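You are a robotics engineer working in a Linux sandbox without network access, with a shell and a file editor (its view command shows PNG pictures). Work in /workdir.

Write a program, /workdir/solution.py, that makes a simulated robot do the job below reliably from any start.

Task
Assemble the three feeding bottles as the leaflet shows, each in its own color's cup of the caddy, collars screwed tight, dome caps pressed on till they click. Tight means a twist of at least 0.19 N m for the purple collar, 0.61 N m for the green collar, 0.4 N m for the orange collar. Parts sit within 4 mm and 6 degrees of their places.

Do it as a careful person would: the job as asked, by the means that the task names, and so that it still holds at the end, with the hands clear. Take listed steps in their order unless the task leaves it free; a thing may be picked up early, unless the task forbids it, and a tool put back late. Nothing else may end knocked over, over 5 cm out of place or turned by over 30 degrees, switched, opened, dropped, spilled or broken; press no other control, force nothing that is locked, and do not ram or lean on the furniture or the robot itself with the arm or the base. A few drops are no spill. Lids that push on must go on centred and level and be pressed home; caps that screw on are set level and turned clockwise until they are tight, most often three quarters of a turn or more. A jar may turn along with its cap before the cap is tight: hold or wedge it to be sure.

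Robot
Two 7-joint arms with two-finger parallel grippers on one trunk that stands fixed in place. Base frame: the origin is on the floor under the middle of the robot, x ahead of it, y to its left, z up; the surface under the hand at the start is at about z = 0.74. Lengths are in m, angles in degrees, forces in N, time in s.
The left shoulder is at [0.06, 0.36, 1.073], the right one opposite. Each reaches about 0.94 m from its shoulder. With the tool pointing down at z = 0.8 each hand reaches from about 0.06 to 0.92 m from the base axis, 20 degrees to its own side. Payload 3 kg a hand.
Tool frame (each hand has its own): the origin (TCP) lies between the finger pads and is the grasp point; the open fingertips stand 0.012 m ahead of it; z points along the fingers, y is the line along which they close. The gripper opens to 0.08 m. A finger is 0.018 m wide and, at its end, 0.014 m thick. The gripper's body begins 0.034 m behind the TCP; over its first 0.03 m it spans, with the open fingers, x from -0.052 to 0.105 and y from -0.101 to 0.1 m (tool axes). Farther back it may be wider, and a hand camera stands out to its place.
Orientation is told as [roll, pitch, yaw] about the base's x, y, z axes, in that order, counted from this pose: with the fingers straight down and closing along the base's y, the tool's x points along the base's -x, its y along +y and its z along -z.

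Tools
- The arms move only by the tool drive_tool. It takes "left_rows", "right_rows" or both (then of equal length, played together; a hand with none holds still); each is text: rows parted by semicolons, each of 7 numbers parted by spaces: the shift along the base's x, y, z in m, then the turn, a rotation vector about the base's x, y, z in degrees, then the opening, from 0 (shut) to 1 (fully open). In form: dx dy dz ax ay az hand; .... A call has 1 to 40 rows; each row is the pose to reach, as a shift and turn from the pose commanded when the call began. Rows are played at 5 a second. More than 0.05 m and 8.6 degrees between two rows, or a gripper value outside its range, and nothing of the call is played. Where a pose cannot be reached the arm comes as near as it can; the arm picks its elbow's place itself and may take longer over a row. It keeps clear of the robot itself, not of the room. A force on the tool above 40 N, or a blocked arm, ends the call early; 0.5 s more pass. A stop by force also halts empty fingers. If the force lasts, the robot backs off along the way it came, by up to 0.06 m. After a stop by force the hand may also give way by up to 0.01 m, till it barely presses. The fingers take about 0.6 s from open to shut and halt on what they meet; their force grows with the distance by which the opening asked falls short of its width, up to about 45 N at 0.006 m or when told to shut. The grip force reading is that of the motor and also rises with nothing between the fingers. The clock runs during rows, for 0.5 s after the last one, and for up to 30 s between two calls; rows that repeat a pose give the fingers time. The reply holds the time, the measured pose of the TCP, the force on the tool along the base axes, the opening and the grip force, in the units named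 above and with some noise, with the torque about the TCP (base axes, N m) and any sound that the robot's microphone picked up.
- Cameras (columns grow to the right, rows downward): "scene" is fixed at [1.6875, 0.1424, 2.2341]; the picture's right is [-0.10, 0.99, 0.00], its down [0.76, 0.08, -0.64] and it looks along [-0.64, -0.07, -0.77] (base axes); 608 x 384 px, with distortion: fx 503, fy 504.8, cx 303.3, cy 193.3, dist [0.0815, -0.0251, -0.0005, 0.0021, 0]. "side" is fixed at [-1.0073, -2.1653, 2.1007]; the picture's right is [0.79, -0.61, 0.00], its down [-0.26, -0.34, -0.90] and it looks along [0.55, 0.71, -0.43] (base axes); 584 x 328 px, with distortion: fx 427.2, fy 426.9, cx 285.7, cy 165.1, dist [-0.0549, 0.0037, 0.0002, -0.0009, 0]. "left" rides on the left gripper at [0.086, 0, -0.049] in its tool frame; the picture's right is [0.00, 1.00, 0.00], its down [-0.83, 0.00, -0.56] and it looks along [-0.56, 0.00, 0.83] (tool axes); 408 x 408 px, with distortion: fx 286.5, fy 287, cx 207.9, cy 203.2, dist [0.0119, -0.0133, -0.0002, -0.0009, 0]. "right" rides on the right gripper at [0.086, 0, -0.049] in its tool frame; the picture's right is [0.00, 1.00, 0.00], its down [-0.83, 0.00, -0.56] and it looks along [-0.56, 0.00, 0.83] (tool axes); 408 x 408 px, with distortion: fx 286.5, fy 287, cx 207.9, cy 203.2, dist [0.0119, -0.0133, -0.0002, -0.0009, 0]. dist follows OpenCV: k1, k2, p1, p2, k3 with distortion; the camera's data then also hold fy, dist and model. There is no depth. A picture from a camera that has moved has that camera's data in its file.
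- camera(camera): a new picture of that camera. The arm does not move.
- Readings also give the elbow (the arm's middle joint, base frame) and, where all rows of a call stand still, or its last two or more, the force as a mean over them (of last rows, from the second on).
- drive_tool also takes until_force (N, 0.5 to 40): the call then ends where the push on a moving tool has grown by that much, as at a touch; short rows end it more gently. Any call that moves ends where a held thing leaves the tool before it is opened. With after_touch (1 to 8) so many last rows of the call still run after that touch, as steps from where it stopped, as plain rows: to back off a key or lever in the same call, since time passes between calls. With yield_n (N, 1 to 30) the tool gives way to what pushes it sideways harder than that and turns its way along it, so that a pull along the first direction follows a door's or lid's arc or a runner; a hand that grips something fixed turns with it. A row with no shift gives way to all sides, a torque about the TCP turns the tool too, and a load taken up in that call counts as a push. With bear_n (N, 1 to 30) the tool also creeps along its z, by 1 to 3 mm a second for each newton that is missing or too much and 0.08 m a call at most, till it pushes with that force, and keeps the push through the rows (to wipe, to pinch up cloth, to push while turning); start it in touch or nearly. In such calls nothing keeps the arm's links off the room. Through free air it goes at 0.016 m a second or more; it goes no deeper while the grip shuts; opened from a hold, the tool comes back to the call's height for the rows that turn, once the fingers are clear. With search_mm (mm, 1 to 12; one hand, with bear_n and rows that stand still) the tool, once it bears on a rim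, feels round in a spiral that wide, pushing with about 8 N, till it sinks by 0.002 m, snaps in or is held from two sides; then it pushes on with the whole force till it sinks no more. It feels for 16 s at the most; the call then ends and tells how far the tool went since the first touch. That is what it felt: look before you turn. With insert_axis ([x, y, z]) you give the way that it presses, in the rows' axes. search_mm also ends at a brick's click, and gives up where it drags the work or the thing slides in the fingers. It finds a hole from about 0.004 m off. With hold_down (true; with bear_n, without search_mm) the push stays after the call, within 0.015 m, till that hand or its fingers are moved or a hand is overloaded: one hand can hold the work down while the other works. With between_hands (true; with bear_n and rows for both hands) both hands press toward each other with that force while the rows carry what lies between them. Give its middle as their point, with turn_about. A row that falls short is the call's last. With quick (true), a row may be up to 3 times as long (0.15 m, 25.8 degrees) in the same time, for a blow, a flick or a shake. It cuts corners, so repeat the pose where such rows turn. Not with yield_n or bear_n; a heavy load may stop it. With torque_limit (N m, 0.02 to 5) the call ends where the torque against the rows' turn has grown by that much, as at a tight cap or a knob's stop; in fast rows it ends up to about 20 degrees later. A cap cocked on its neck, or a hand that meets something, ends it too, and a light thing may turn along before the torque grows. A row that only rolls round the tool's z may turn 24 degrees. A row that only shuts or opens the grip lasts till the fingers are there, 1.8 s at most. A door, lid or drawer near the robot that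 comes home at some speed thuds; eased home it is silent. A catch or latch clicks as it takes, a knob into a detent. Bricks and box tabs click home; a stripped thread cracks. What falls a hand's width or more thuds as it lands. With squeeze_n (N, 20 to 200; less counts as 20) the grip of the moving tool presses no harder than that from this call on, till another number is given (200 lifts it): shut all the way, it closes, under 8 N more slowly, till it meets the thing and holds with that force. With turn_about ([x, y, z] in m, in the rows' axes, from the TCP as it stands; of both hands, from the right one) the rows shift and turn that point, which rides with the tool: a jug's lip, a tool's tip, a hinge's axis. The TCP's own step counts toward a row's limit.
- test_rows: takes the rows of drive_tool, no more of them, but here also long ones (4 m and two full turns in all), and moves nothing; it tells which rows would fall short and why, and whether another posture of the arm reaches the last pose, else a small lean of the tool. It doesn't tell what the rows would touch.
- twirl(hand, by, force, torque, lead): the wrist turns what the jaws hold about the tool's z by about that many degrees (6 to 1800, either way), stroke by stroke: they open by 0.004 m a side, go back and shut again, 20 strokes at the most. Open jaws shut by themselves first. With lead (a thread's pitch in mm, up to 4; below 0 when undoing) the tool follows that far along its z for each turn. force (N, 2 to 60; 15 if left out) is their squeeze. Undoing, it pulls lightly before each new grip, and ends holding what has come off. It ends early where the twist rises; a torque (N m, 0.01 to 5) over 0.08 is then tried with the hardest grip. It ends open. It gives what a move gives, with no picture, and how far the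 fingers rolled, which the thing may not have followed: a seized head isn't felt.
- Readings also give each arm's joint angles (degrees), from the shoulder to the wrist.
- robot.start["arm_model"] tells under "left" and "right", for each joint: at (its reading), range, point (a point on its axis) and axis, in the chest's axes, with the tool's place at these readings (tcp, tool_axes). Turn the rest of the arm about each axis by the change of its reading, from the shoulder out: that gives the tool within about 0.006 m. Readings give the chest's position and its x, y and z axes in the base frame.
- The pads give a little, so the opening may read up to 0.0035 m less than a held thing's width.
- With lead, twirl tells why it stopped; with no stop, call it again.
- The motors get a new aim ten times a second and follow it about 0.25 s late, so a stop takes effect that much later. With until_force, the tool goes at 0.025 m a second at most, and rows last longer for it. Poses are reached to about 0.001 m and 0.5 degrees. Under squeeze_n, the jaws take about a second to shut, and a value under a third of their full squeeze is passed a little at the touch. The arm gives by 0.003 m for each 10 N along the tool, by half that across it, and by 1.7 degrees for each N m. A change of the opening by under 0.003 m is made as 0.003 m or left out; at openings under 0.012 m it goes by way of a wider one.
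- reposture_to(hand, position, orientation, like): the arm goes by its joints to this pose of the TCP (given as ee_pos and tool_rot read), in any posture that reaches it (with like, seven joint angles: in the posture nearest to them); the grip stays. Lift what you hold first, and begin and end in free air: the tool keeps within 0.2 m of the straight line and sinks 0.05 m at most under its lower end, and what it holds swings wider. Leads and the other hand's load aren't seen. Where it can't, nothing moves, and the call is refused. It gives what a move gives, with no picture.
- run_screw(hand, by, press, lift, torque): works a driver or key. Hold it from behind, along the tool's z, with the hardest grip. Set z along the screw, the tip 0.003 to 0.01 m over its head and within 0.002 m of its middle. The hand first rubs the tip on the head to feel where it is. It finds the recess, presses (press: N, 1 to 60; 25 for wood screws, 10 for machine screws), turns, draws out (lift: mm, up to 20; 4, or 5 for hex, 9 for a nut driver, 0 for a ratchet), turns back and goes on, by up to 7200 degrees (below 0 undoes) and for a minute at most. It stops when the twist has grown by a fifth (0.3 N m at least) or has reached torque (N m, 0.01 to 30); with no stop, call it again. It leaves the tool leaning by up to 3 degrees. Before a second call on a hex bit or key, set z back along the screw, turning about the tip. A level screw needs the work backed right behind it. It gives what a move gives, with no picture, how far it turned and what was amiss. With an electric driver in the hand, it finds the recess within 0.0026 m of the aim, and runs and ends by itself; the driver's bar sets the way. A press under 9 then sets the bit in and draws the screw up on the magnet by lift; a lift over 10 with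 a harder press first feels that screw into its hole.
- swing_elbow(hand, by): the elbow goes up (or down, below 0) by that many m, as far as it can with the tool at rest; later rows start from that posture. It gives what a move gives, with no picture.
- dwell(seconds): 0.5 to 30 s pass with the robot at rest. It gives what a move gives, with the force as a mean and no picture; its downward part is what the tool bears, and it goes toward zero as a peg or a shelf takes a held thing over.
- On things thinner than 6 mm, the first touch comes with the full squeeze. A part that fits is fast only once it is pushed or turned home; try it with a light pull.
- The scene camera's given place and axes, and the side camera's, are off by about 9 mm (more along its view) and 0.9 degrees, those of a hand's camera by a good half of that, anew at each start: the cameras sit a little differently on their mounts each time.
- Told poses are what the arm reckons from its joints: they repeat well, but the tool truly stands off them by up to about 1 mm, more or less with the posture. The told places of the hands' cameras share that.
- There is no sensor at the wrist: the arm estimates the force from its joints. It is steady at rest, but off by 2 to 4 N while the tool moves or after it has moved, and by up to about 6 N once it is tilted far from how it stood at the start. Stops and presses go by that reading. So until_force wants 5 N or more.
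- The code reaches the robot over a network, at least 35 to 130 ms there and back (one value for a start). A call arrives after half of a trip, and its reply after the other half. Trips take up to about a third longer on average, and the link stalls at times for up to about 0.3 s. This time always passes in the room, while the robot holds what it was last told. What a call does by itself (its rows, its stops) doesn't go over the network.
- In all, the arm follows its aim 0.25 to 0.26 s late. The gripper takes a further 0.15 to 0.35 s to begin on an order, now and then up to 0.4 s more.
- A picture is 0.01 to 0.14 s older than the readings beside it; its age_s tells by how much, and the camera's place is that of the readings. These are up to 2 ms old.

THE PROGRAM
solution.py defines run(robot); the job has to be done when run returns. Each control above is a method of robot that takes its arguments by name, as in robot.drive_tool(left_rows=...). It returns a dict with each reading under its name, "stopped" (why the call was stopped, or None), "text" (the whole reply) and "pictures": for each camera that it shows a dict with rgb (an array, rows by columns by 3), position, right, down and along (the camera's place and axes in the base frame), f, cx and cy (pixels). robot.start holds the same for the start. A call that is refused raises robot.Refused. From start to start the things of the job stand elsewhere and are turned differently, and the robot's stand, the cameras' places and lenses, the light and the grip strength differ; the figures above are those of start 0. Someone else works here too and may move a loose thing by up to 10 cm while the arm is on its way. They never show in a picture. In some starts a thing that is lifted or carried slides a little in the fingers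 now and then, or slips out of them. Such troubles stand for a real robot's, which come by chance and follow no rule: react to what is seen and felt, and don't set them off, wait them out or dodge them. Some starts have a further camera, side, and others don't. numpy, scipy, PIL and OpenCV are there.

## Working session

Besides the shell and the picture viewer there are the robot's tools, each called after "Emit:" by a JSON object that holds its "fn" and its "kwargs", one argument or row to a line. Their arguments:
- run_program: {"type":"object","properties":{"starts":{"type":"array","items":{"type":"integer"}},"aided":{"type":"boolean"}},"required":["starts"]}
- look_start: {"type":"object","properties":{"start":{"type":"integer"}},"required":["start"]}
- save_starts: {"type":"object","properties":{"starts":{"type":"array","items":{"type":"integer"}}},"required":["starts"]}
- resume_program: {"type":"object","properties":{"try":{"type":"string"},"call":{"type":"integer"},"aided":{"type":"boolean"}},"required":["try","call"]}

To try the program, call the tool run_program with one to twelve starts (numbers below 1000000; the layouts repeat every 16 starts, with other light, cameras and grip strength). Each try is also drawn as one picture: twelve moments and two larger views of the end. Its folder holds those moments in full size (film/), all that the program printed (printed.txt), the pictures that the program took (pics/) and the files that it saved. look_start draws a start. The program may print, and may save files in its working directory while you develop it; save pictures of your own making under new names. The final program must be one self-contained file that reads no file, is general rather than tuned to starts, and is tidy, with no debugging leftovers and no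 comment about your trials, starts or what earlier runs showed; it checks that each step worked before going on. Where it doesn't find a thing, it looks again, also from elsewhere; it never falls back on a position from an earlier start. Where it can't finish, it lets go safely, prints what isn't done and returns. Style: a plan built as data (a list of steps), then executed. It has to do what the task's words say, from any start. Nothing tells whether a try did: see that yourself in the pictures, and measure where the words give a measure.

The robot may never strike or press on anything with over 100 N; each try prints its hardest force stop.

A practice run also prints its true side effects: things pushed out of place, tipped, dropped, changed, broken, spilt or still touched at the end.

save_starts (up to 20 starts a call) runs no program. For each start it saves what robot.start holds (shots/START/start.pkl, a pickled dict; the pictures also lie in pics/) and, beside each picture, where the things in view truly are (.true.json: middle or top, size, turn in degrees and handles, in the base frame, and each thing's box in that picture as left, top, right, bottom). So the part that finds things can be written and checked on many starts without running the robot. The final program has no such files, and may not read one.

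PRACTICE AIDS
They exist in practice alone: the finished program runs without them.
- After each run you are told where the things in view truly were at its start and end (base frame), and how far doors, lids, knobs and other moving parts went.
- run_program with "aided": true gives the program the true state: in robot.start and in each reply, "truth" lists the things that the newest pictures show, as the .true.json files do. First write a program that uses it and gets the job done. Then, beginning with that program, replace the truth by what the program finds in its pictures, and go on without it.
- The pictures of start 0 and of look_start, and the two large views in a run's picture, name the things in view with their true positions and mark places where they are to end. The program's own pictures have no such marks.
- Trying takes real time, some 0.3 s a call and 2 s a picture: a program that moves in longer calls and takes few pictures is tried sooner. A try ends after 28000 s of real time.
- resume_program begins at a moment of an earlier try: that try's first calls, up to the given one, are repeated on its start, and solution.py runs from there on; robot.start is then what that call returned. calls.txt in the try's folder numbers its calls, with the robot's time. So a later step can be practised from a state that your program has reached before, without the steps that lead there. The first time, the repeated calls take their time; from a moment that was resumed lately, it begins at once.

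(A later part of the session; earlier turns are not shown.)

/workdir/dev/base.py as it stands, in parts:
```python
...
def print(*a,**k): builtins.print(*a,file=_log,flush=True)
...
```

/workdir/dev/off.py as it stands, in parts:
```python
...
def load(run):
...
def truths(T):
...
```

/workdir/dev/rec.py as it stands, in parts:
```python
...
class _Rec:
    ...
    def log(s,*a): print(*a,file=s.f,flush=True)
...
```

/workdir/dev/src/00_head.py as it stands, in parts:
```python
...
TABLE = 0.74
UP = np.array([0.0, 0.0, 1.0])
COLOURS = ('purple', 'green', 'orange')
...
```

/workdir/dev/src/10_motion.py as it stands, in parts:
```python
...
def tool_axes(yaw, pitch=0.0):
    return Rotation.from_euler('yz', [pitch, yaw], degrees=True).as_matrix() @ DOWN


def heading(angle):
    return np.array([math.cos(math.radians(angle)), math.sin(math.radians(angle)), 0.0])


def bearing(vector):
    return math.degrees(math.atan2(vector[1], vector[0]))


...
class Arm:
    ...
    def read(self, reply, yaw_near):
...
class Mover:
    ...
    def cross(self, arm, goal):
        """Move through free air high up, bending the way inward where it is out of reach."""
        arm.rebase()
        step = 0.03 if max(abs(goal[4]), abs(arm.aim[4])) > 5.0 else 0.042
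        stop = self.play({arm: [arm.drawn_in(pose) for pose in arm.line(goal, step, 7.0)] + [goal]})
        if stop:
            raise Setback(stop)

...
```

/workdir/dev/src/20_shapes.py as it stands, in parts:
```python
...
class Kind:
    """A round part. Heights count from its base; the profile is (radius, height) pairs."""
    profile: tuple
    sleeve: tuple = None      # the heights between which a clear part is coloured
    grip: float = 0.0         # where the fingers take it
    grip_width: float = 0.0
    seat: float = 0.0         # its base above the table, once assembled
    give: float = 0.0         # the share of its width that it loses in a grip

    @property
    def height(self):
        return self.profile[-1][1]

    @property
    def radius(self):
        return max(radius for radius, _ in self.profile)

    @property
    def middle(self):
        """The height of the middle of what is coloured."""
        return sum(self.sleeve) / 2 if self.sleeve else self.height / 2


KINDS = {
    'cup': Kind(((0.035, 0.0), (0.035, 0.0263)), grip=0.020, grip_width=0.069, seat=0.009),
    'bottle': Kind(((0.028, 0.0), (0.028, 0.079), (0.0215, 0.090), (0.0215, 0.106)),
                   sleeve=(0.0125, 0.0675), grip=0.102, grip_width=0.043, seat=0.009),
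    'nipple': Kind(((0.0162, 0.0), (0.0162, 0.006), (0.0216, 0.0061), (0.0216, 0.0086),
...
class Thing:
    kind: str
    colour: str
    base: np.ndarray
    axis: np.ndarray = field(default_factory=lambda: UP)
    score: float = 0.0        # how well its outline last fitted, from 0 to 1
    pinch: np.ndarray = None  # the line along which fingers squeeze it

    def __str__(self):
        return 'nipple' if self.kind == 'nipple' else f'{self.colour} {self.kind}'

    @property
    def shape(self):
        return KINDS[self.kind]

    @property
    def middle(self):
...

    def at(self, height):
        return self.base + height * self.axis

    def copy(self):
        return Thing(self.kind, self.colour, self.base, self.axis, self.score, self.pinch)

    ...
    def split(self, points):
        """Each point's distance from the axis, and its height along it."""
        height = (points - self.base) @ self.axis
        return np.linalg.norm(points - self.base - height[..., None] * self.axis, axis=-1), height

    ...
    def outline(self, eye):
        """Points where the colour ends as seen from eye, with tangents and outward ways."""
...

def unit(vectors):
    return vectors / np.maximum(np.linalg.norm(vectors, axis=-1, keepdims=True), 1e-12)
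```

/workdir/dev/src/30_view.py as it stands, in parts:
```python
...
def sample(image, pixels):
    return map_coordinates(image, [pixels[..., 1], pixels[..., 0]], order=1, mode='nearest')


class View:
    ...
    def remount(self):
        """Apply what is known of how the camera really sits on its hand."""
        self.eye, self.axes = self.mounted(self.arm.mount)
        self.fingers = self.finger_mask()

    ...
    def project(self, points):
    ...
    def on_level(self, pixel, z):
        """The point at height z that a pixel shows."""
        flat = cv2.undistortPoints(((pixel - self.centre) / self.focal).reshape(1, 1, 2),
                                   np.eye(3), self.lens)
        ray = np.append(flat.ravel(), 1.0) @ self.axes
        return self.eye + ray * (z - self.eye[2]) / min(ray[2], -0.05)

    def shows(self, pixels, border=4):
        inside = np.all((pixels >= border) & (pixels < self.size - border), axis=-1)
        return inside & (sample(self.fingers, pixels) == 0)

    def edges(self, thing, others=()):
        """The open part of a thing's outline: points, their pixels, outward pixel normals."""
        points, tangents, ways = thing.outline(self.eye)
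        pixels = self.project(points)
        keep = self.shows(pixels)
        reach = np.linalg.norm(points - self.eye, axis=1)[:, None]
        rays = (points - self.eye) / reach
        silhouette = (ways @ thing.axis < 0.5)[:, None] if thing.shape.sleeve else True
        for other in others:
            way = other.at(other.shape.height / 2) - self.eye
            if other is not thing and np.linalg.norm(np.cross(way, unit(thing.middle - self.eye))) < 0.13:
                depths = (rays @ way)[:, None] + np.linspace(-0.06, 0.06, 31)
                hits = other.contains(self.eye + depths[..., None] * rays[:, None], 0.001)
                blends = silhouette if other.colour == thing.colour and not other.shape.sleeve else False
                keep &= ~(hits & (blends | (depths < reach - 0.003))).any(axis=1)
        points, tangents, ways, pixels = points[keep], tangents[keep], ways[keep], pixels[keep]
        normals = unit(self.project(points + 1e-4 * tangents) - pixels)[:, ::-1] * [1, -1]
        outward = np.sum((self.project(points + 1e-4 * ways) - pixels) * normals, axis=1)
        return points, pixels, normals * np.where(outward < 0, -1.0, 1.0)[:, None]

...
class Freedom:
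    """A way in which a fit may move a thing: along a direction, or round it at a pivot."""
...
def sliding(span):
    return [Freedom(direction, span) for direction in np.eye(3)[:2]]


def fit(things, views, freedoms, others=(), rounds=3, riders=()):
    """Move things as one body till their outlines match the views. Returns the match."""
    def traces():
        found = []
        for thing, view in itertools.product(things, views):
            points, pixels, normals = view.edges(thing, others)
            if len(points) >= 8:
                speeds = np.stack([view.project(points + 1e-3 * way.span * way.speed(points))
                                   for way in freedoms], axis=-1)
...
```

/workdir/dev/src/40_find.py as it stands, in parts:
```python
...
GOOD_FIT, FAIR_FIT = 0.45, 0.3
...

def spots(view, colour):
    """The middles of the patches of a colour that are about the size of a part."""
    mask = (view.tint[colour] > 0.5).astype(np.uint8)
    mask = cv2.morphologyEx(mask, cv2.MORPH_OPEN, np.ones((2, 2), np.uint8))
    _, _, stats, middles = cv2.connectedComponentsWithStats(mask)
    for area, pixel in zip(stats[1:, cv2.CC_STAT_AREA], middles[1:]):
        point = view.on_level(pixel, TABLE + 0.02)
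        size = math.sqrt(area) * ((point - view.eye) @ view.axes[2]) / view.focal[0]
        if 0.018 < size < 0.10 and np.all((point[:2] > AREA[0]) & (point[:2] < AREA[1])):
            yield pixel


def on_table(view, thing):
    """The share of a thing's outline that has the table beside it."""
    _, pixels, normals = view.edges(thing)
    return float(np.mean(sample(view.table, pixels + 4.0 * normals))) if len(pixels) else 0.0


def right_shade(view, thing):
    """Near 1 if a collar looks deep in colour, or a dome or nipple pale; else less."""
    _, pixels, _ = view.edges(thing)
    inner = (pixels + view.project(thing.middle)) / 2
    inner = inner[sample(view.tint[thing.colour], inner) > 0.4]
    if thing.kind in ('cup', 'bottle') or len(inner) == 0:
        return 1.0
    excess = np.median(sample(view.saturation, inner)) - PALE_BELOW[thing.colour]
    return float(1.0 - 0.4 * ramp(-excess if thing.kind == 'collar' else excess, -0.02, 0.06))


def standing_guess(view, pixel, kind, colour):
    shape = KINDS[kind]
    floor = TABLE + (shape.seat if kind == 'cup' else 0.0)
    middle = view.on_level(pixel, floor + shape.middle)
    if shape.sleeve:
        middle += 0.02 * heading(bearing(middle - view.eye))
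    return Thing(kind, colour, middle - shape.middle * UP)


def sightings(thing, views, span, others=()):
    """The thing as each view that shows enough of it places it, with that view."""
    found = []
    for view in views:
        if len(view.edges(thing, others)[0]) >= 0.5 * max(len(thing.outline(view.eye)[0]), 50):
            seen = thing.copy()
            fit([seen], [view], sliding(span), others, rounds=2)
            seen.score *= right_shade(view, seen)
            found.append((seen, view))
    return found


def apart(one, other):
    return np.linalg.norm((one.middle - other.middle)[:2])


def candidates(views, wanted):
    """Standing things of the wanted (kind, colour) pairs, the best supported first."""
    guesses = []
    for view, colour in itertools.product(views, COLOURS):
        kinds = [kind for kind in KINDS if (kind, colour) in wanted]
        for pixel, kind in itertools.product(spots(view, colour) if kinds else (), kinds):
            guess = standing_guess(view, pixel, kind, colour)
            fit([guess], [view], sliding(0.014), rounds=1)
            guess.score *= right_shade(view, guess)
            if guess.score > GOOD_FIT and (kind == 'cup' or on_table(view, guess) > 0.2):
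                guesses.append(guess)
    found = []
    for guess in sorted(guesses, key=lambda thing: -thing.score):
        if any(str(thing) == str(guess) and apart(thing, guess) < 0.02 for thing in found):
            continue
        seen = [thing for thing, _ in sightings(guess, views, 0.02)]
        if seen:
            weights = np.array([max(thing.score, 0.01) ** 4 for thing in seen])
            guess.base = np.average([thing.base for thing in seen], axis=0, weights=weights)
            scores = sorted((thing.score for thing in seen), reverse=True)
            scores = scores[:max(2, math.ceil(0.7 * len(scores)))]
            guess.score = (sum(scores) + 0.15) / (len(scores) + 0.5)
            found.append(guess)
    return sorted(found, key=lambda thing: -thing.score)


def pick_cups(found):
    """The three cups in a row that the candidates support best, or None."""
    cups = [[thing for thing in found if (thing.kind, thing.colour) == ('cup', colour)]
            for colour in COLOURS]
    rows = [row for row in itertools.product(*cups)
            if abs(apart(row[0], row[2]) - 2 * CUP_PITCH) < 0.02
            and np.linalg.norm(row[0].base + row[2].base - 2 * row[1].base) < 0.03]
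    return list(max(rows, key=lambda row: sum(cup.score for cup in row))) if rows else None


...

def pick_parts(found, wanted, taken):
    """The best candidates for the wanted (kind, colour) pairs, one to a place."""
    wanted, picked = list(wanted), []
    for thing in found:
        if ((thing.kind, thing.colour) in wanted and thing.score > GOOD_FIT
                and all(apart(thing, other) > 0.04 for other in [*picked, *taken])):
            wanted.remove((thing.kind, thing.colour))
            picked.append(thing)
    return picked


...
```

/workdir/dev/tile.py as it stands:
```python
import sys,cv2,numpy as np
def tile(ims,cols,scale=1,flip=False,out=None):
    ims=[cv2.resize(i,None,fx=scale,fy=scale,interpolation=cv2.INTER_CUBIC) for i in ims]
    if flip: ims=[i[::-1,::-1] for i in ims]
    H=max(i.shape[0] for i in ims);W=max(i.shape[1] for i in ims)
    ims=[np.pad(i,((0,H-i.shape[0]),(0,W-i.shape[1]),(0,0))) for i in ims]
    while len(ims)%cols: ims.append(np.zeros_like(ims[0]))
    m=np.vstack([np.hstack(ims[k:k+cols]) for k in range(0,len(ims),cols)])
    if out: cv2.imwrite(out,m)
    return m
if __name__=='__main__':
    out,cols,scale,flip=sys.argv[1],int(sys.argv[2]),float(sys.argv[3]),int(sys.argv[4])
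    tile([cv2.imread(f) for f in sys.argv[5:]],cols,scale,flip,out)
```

```bash
cd /workdir/dev; cp -r src src_029; python - <<'E'
def edit(p):
    global s,path
    path=p; s=open(p).read()
def save(): open(path,'w').write(s)
def rep(a,b):
    global s
    assert s.count(a)==1,(s.count(a),a); s=s.replace(a,b)
def between(a,b,new):
    global s
    i=s.index(a); j=s.index(b,i); s=s[:i]+new+s[j:]

edit('src/20_shapes.py')
rep("""    grip_width: float = 0.0
""","")
rep("""    give: float = 0.0         # the share of its width that it loses in a grip
""","""    give: float = 0.0         # the share of its width that it loses in a grip
    leans: tuple = ()         # how it may lie after a fall
""")
rep("""        return sum(self.sleeve) / 2 if self.sleeve else self.height / 2
""","""        return sum(self.sleeve) / 2 if self.sleeve else self.height / 2

    def width_at(self, height):
        \"\"\"The width that fingers meet at this height.\"\"\"
        radii, heights = np.array(self.profile).T
        return 2 * np.max(np.interp(height + np.linspace(-0.011, 0.011, 12), heights, radii))
""")
between("KINDS = {","CUP_PITCH","""BODY, SLEEVE = ((0.028, 0.0), (0.028, 0.079), (0.0215, 0.090)), (0.0125, 0.0675)
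KINDS = {
    'cup': Kind(((0.035, 0.0), (0.035, 0.0263)), grip=0.020, seat=0.009),
    'bottle': Kind((*BODY, (0.0215, 0.106)), SLEEVE, grip=0.102, seat=0.009, leans=(90,)),
    'nipple': Kind(((0.0162, 0.0), (0.0162, 0.006), (0.0216, 0.0061), (0.0216, 0.0086),
                    (0.0151, 0.0087), (0.0154, 0.018), (0.0133, 0.024), (0.007, 0.029),
                    (0.0053, 0.033), (0.0057, 0.042), (0.0025, 0.0453)),
                   grip=0.0225, seat=0.109, give=0.15, leans=(115,)),
    'collar': Kind(((0.0268, 0.0), (0.027, 0.0164), (0.0212, 0.0165), (0.0212, 0.0238)),
                   grip=0.020, seat=0.1037, leans=(90, 128, 180)),
    'dome': Kind(((0.025, 0.0), (0.025, 0.0257), (0.0205, 0.036), (0.0175, 0.0395), (0.012, 0.041)),
                 grip=0.025, seat=0.1207, give=0.05, leans=(90, 133, 180)),
    'assembly': Kind((*BODY, (0.0215, 0.0946), (0.027, 0.0947), (0.027, 0.111), (0.0212, 0.1111),
                      (0.0212, 0.1185), (0.007, 0.129), (0.0057, 0.1453)),
                     SLEEVE, grip=0.1155, seat=0.009, leans=(90,)),
}
""")
rep("""    pinch: np.ndarray = None  # the line along which fingers squeeze it
""","""    pinch: np.ndarray = None  # the line along which fingers squeeze it
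    in_doubt: bool = False    # it may have fallen over
""")
rep("""    def at(self, height):
""","""    @property
    def bounds(self):
        \"\"\"The z of its lowest and of its highest point.\"\"\"
        radii, heights = np.array(self.shape.profile).T
        middles = self.base[2] + heights * self.axis[2]
        spread = radii * np.linalg.norm(self.axis[:2])
        return np.min(middles - spread), np.max(middles + spread)

    def at(self, height):
""")
rep("""    @property
    def shape(self):""","""    @property
    def sort(self):
        return self.kind, self.colour

    @property
    def shape(self):""")
rep("""def unit(vectors):""","""def seated(kind, colour, point):
    \"\"\"A part as it sits in the end over this point.\"\"\"
    return Thing(kind, 'orange' if kind == 'nipple' else colour,
                 np.array([*point[:2], TABLE + KINDS[kind].seat]))


def resting(kind, colour, point, fallen):
    \"\"\"The part with its middle over a point of the table: standing, or in every way it may lie.\"\"\"
    for lean in (0, *KINDS[kind].leans) if fallen else (0,):
        for way in range(0, 360, 30) if lean % 180 else (0,):
            thing = Thing(kind, colour, np.zeros(3), tool_axes(way, lean) @ -UP)
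            floor = TABLE + (thing.shape.seat if kind == 'cup' else 0.0)
            thing.base = np.array([*(point - thing.middle)[:2], floor - thing.bounds[0]])
            yield thing


def unit(vectors):""")
save()

edit('src/30_view.py')
rep("""    def edges(self, thing, others=()):""","""    def cover(self, things):
        \"\"\"A mask of the pixels that the things take up.\"\"\"
        mask = np.zeros(self.size[::-1], np.uint8)
        for thing in things:
            pixels = self.project(thing.outline(self.eye)[0]).astype(np.int32)
            cv2.fillConvexPoly(mask, cv2.convexHull(pixels), 1)
        return cv2.dilate(mask, np.ones((5, 5), np.uint8))

    def edges(self, thing, others=()):""")
rep("""def fit(things, views""","""def shifting(thing, span):
    \"\"\"The ways in which a thing on the table may be elsewhere than it is thought to be.\"\"\"
    return sliding(span) + [Freedom(UP, 15.0, thing.middle)] * (10.0 < thing.lean < 170.0)


def fit(things, views""")
save()

edit('src/40_find.py')
rep("""def spots(view, colour):
    \"\"\"The middles of the patches of a colour that are about the size of a part.\"\"\"
    mask = (view.tint[colour] > 0.5).astype(np.uint8)
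""","""def spots(view, colour, known=()):
    \"\"\"The middles of the patches of a colour that are about the size of a part.\"\"\"
    mask = (view.tint[colour] > 0.5).astype(np.uint8)
    mask[view.cover(thing for thing in known if thing.colour == colour) > 0] = 0
""")
rep("""    if thing.kind in ('cup', 'bottle') or len(inner) == 0:""","""    if thing.kind not in ('nipple', 'collar', 'dome') or thing.lean > 10.0 or len(inner) == 0:""")
between("def standing_guess","def sightings","""def guesses_at(view, pixel, kind, colour, fallen):
    \"\"\"Things that would show the middle of their colour at this pixel.\"\"\"
    for thing in resting(kind, colour, np.zeros(3), fallen):
        middle = view.on_level(pixel, thing.middle[2])
        if thing.shape.sleeve and thing.lean < 10.0:
            middle += 0.02 * heading(bearing(middle - view.eye))
        thing.base = thing.base + middle - thing.middle
        yield thing


""")
rep("fit([seen], [view], sliding(span), others, rounds=2)","fit([seen], [view], shifting(seen, span), others, rounds=2)")
between("def candidates(","def pick_cups","""def confirm(thing, views, span, others=()):
    \"\"\"Place and score a thing by all the views that show it.\"\"\"
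    seen = [copy for copy, _ in sightings(thing, views, span, others)]
    scores = sorted((copy.score for copy in seen), reverse=True)[:max(2, math.ceil(0.7 * len(seen)))]
    thing.score = (sum(scores) + 0.15) / (len(scores) + 0.5)
    if seen:
        weights = np.array([max(copy.score, 0.01) ** 4 for copy in seen])
        middle = np.average([copy.middle for copy in seen], axis=0, weights=weights)
        thing.base = thing.base + middle - thing.middle
    return thing


def candidates(views, wanted, fallen=False, known=()):
    \"\"\"Things of the wanted sorts that are not among the known, the best supported first.\"\"\"
    guesses = []
    for view, (kind, colour) in itertools.product(views, sorted(set(wanted))):
        for pixel in spots(view, colour, known):
            options = list(guesses_at(view, pixel, kind, colour, fallen))
            for option in options:
                fit([option], [view], sliding(0.014), known, rounds=1)
                option.score *= right_shade(view, option)
            guess = max(options, key=lambda option: option.score)
            if guess.score > (FAIR_FIT if fallen else GOOD_FIT) and (
                    kind == 'cup' or on_table(view, guess) > 0.2):
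                guesses.append(guess)
    found = []
    for guess in sorted(guesses, key=lambda thing: -thing.score):
        if not any(thing.sort == guess.sort and apart(thing, guess) < 0.02
                   and thing.axis @ guess.axis > 0.9 for thing in found):
            found.append(confirm(guess, views, 0.02, known))
    return sorted(found, key=lambda thing: -thing.score)


def how_it_lies(thing, views, others):
    \"\"\"The thing in the attitude that explains the views best.\"\"\"
    options = list(resting(thing.kind, thing.colour, thing.middle, fallen=True))
    for span, keep in ((0.02, 4), (0.006, 1)):
        for option in options:
            fit([option], views, shifting(option, span), others, rounds=2)
        options = sorted(options, key=lambda option: -option.score)[:keep]
    best = options[0]
    propped = best.copy()
    for span, turn in ((0.008, 16.0), (0.003, 5.0)):
        fit([propped], views, [Freedom(way, span) for way in np.eye(3)]
            + [Freedom(way, turn, propped.middle) for way in crosswise(propped.axis)], others)
    if propped.score > best.score + 0.08:
        best = propped
    if best.shape.sleeve and best.lean > 45.0:
        def bare_table(heights):
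            pixels = [view.project(best.base + np.outer(heights, best.axis)) for view in views]
            return np.sum(np.max([sample(view.table, seen) * view.shows(seen)
                                  for view, seen in zip(views, pixels)], axis=0))

        neck = np.linspace(0.086, 0.102, 5)
        if bare_table(neck) > bare_table(2 * best.shape.middle - neck):
            best.base, best.axis = best.at(2 * best.shape.middle), -best.axis
    return best


def crosswise(axis):
    first = unit(np.cross(axis, UP) + [1e-6, 0.0, 0.0])
    return first, np.cross(axis, first)


""")
rep("""if (thing.kind, thing.colour) == ('cup', colour)]
            for colour in COLOURS]""","""if thing.sort == ('cup', colour)] for colour in COLOURS]""")
rep("""    \"\"\"The best candidates for the wanted (kind, colour) pairs, one to a place.\"\"\"""","""    \"\"\"The best candidates for the wanted sorts, one to a place.\"\"\"""")
rep("""        if ((thing.kind, thing.colour) in wanted and thing.score > GOOD_FIT
                and all(apart(thing, other) > 0.04 for other in [*picked, *taken])):
            wanted.remove((thing.kind, thing.colour))""","""        if (thing.sort in wanted and thing.score > least
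                and all(apart(thing, other) > 0.035 for other in [*picked, *taken])):
            wanted.remove(thing.sort)""")
rep("def pick_parts(found, wanted, taken):","def pick_parts(found, wanted, taken, least):")
rep("""    return picked
""","""    return picked, wanted
""")
save()
E
cat > t3.py <<'E'
# fallen parts: survey and close look, against the truth
from off import *
import re,ast
def sort_of(n):
    kind='bottle' if 'feeding' in n else 'nipple' if 'nipple' in n else 'collar' if 'collar' in n else 'dome'
    return kind,'orange' if kind=='nipple' else n.split()[0]
ims=[]
for r in sorted(glob.glob('/workdir/runs/030_*')):
    if r.endswith('t9'): continue
    arms,V=load(r); M=ast.literal_eval([l for l in open(r+'/log.txt') if l.startswith('MOUNTS')][0][7:])
    for a,m in zip(arms.values(),M): a.mount=np.array(m)
    V=[v for v in V if v.tag]
    for v in V: v.remount()
    S=[v for v in V if v.tag=='survey']
    T={(t['name'],round(t['centre'][0],2),round(t['centre'][1],2)):t for v in S for t in v.truth}.values()
    known=[t for t in truths(list(T))]
    for tag in dict.fromkeys(v.tag for v in V if v.tag!='survey'):
        t=[t for t in T if 'ex '+t['name']+str(t['centre'])==tag][0]; so=sort_of(t['name']); c=np.array(t['centre'])
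        others=[o for o in known if np.linalg.norm((o.middle-c)[:2])>0.01]
        t0=time.time(); found=candidates(S,[so],True,others); t1=time.time()
        near=[f for f in found if np.linalg.norm((f.middle-c)[:2])<0.035]; far=[f for f in found if f not in near and f.lean<10]
        if not near: print(r[-7:],so,t['tilt'],'NOT FOUND'); continue
        g=near[0]; vs=[v for v in V if v.tag==tag]; b=how_it_lies(g,vs,others); t2=time.time()
        print(r[-7:],so,t['tilt'],f'survey lean {g.lean:.0f} s={g.score:.2f} false={max([0]+[f.score for f in found if f not in near]):.2f} | close lean {b.lean:.0f} s={b.score:.2f} err',(b.at(b.shape.height/2)-c)*1000,f't {t1-t0:.0f} {t2-t1:.0f}')
E
python t3.py
```

```text
_start1 ('bottle', 'purple') 90 survey lean 90 s=0.72 false=0.52 | close lean 90 s=0.75 err [0.68 0.31 0.  ] t 1 2
_start1 ('nipple', 'orange') 115 survey lean 115 s=0.76 false=0.72 | close lean 115 s=0.76 err [-1.13  0.67 -0.36] t 5 2
_start1 ('bottle', 'green') 90 survey lean 90 s=0.78 false=0.43 | close lean 90 s=0.82 err [-1.56  0.53  1.  ] t 2 2
_start1 ('nipple', 'orange') 115 survey lean 115 s=0.72 false=0.76 | close lean 115 s=0.79 err [ 0.7  -0.52 -0.36] t 5 2
_start1 ('bottle', 'orange') 90 survey lean 90 s=0.81 false=0.27 | close lean 90 s=0.92 err [0.19 0.61 0.  ] t 2 2
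_start1 ('dome', 'purple') 180 survey lean 180 s=0.65 false=0.50 | close lean 180 s=0.87 err [-1.65  0.65  0.5 ] t 3 3
_start1 ('collar', 'orange') 0 survey lean 0 s=0.89 false=0.53 | close lean 0 s=0.94 err [-1.07  1.1  -0.1 ] t 7 2
_start1 ('dome', 'orange') 0 survey lean 133 s=0.78 false=0.60 | close lean 0 s=0.78 err [ 0.95 -0.38  0.5 ] t 7 2
start12 ('bottle', 'purple') 90 survey lean 90 s=0.82 false=0.51 | close lean 90 s=0.87 err [-0.71 -0.37  1.83] t 1 2
start12 ('nipple', 'orange') 0 survey lean 0 s=0.74 false=0.10 | close lean 0 s=0.77 err [ 1.78 -0.85  0.65] t 3 2
start12 ('bottle', 'green') 90 survey lean 90 s=0.82 false=0.39 | close lean 90 s=0.84 err [ 1.82 -0.51  0.  ] t 1 2
start12 ('nipple', 'orange') 0 survey lean 0 s=0.87 false=0.10 | close lean 0 s=0.96 err [-1.13  0.21  0.65] t 3 2
start12 ('nipple', 'orange') 0 survey lean 0 s=0.88 false=0.10 | close lean 0 s=0.95 err [ 1.36 -0.83  0.65] t 3 2
start12 ('dome', 'purple') 180 survey lean 180 s=0.85 false=0.53 | close lean 180 s=0.79 err [ 1.62 -0.98  0.5 ] t 2 2
start12 ('collar', 'green') 0 survey lean 180 s=0.90 false=0.56 | close lean 0 s=0.93 err [-0.35  0.28 -0.1 ] t 5 2
_start6 ('bottle', 'orange') 90 survey lean 90 s=0.70 false=0.43 | close lean 90 s=0.88 err [-0.68 -0.09  0.  ] t 2 1
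_start6 ('dome', 'purple') 171 survey lean 90 s=0.77 false=0.00 | close lean 180 s=0.63 err [ 0.64  0.65 -2.5 ] t 2 2
_start6 ('collar', 'green') 90 survey lean 90 s=0.83 false=0.78 | close lean 90 s=0.93 err [-0.01  0.29  0.  ] t 5 2
_start6 ('dome', 'green') 133 survey lean 133 s=0.87 false=0.67 | close lean 133 s=0.88 err [ 0.7   0.73 -0.24] t 5 2
_start6 ('collar', 'orange') 180 survey lean 0 s=0.90 false=0.60 | close lean 180 s=0.99 err [ 1.41  0.04 -0.1 ] t 5 2
_start7 ('bottle', 'purple') 90 survey lean 90 s=0.80 false=0.00 | close lean 90 s=0.80 err [-0.49 -0.48  0.  ] t 1 2
_start7 ('nipple', 'orange') 0 survey lean 0 s=0.88 false=0.81 | close lean 0 s=0.95 err [ 1.58 -0.26  0.65] t 5 2
_start7 ('bottle', 'orange') 90 survey lean 90 s=0.71 false=0.26 | close lean 90 s=0.87 err [-0.74 -0.28  0.  ] t 2 2
_start7 ('nipple', 'orange') 115 survey lean 115 s=0.81 false=0.50 | close lean 115 s=0.83 err [ 1.52 -0.31 -0.36] t 4 2
_start7 ('collar', 'purple') 0 survey lean 180 s=0.88 false=0.46 | close lean 0 s=0.80 err [ 1.72  0.02 -0.1 ] t 3 2
_start7 ('collar', 'green') 0 survey lean 0 s=0.90 false=0.60 | close lean 0 s=0.88 err [-0.39  0.63 -0.1 ] t 3 2
_start7 ('dome', 'orange') 0 survey lean 0 s=0.87 false=0.55 | close lean 0 s=0.88 err [-0.97 -0.78  0.5 ] t 5 2
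```

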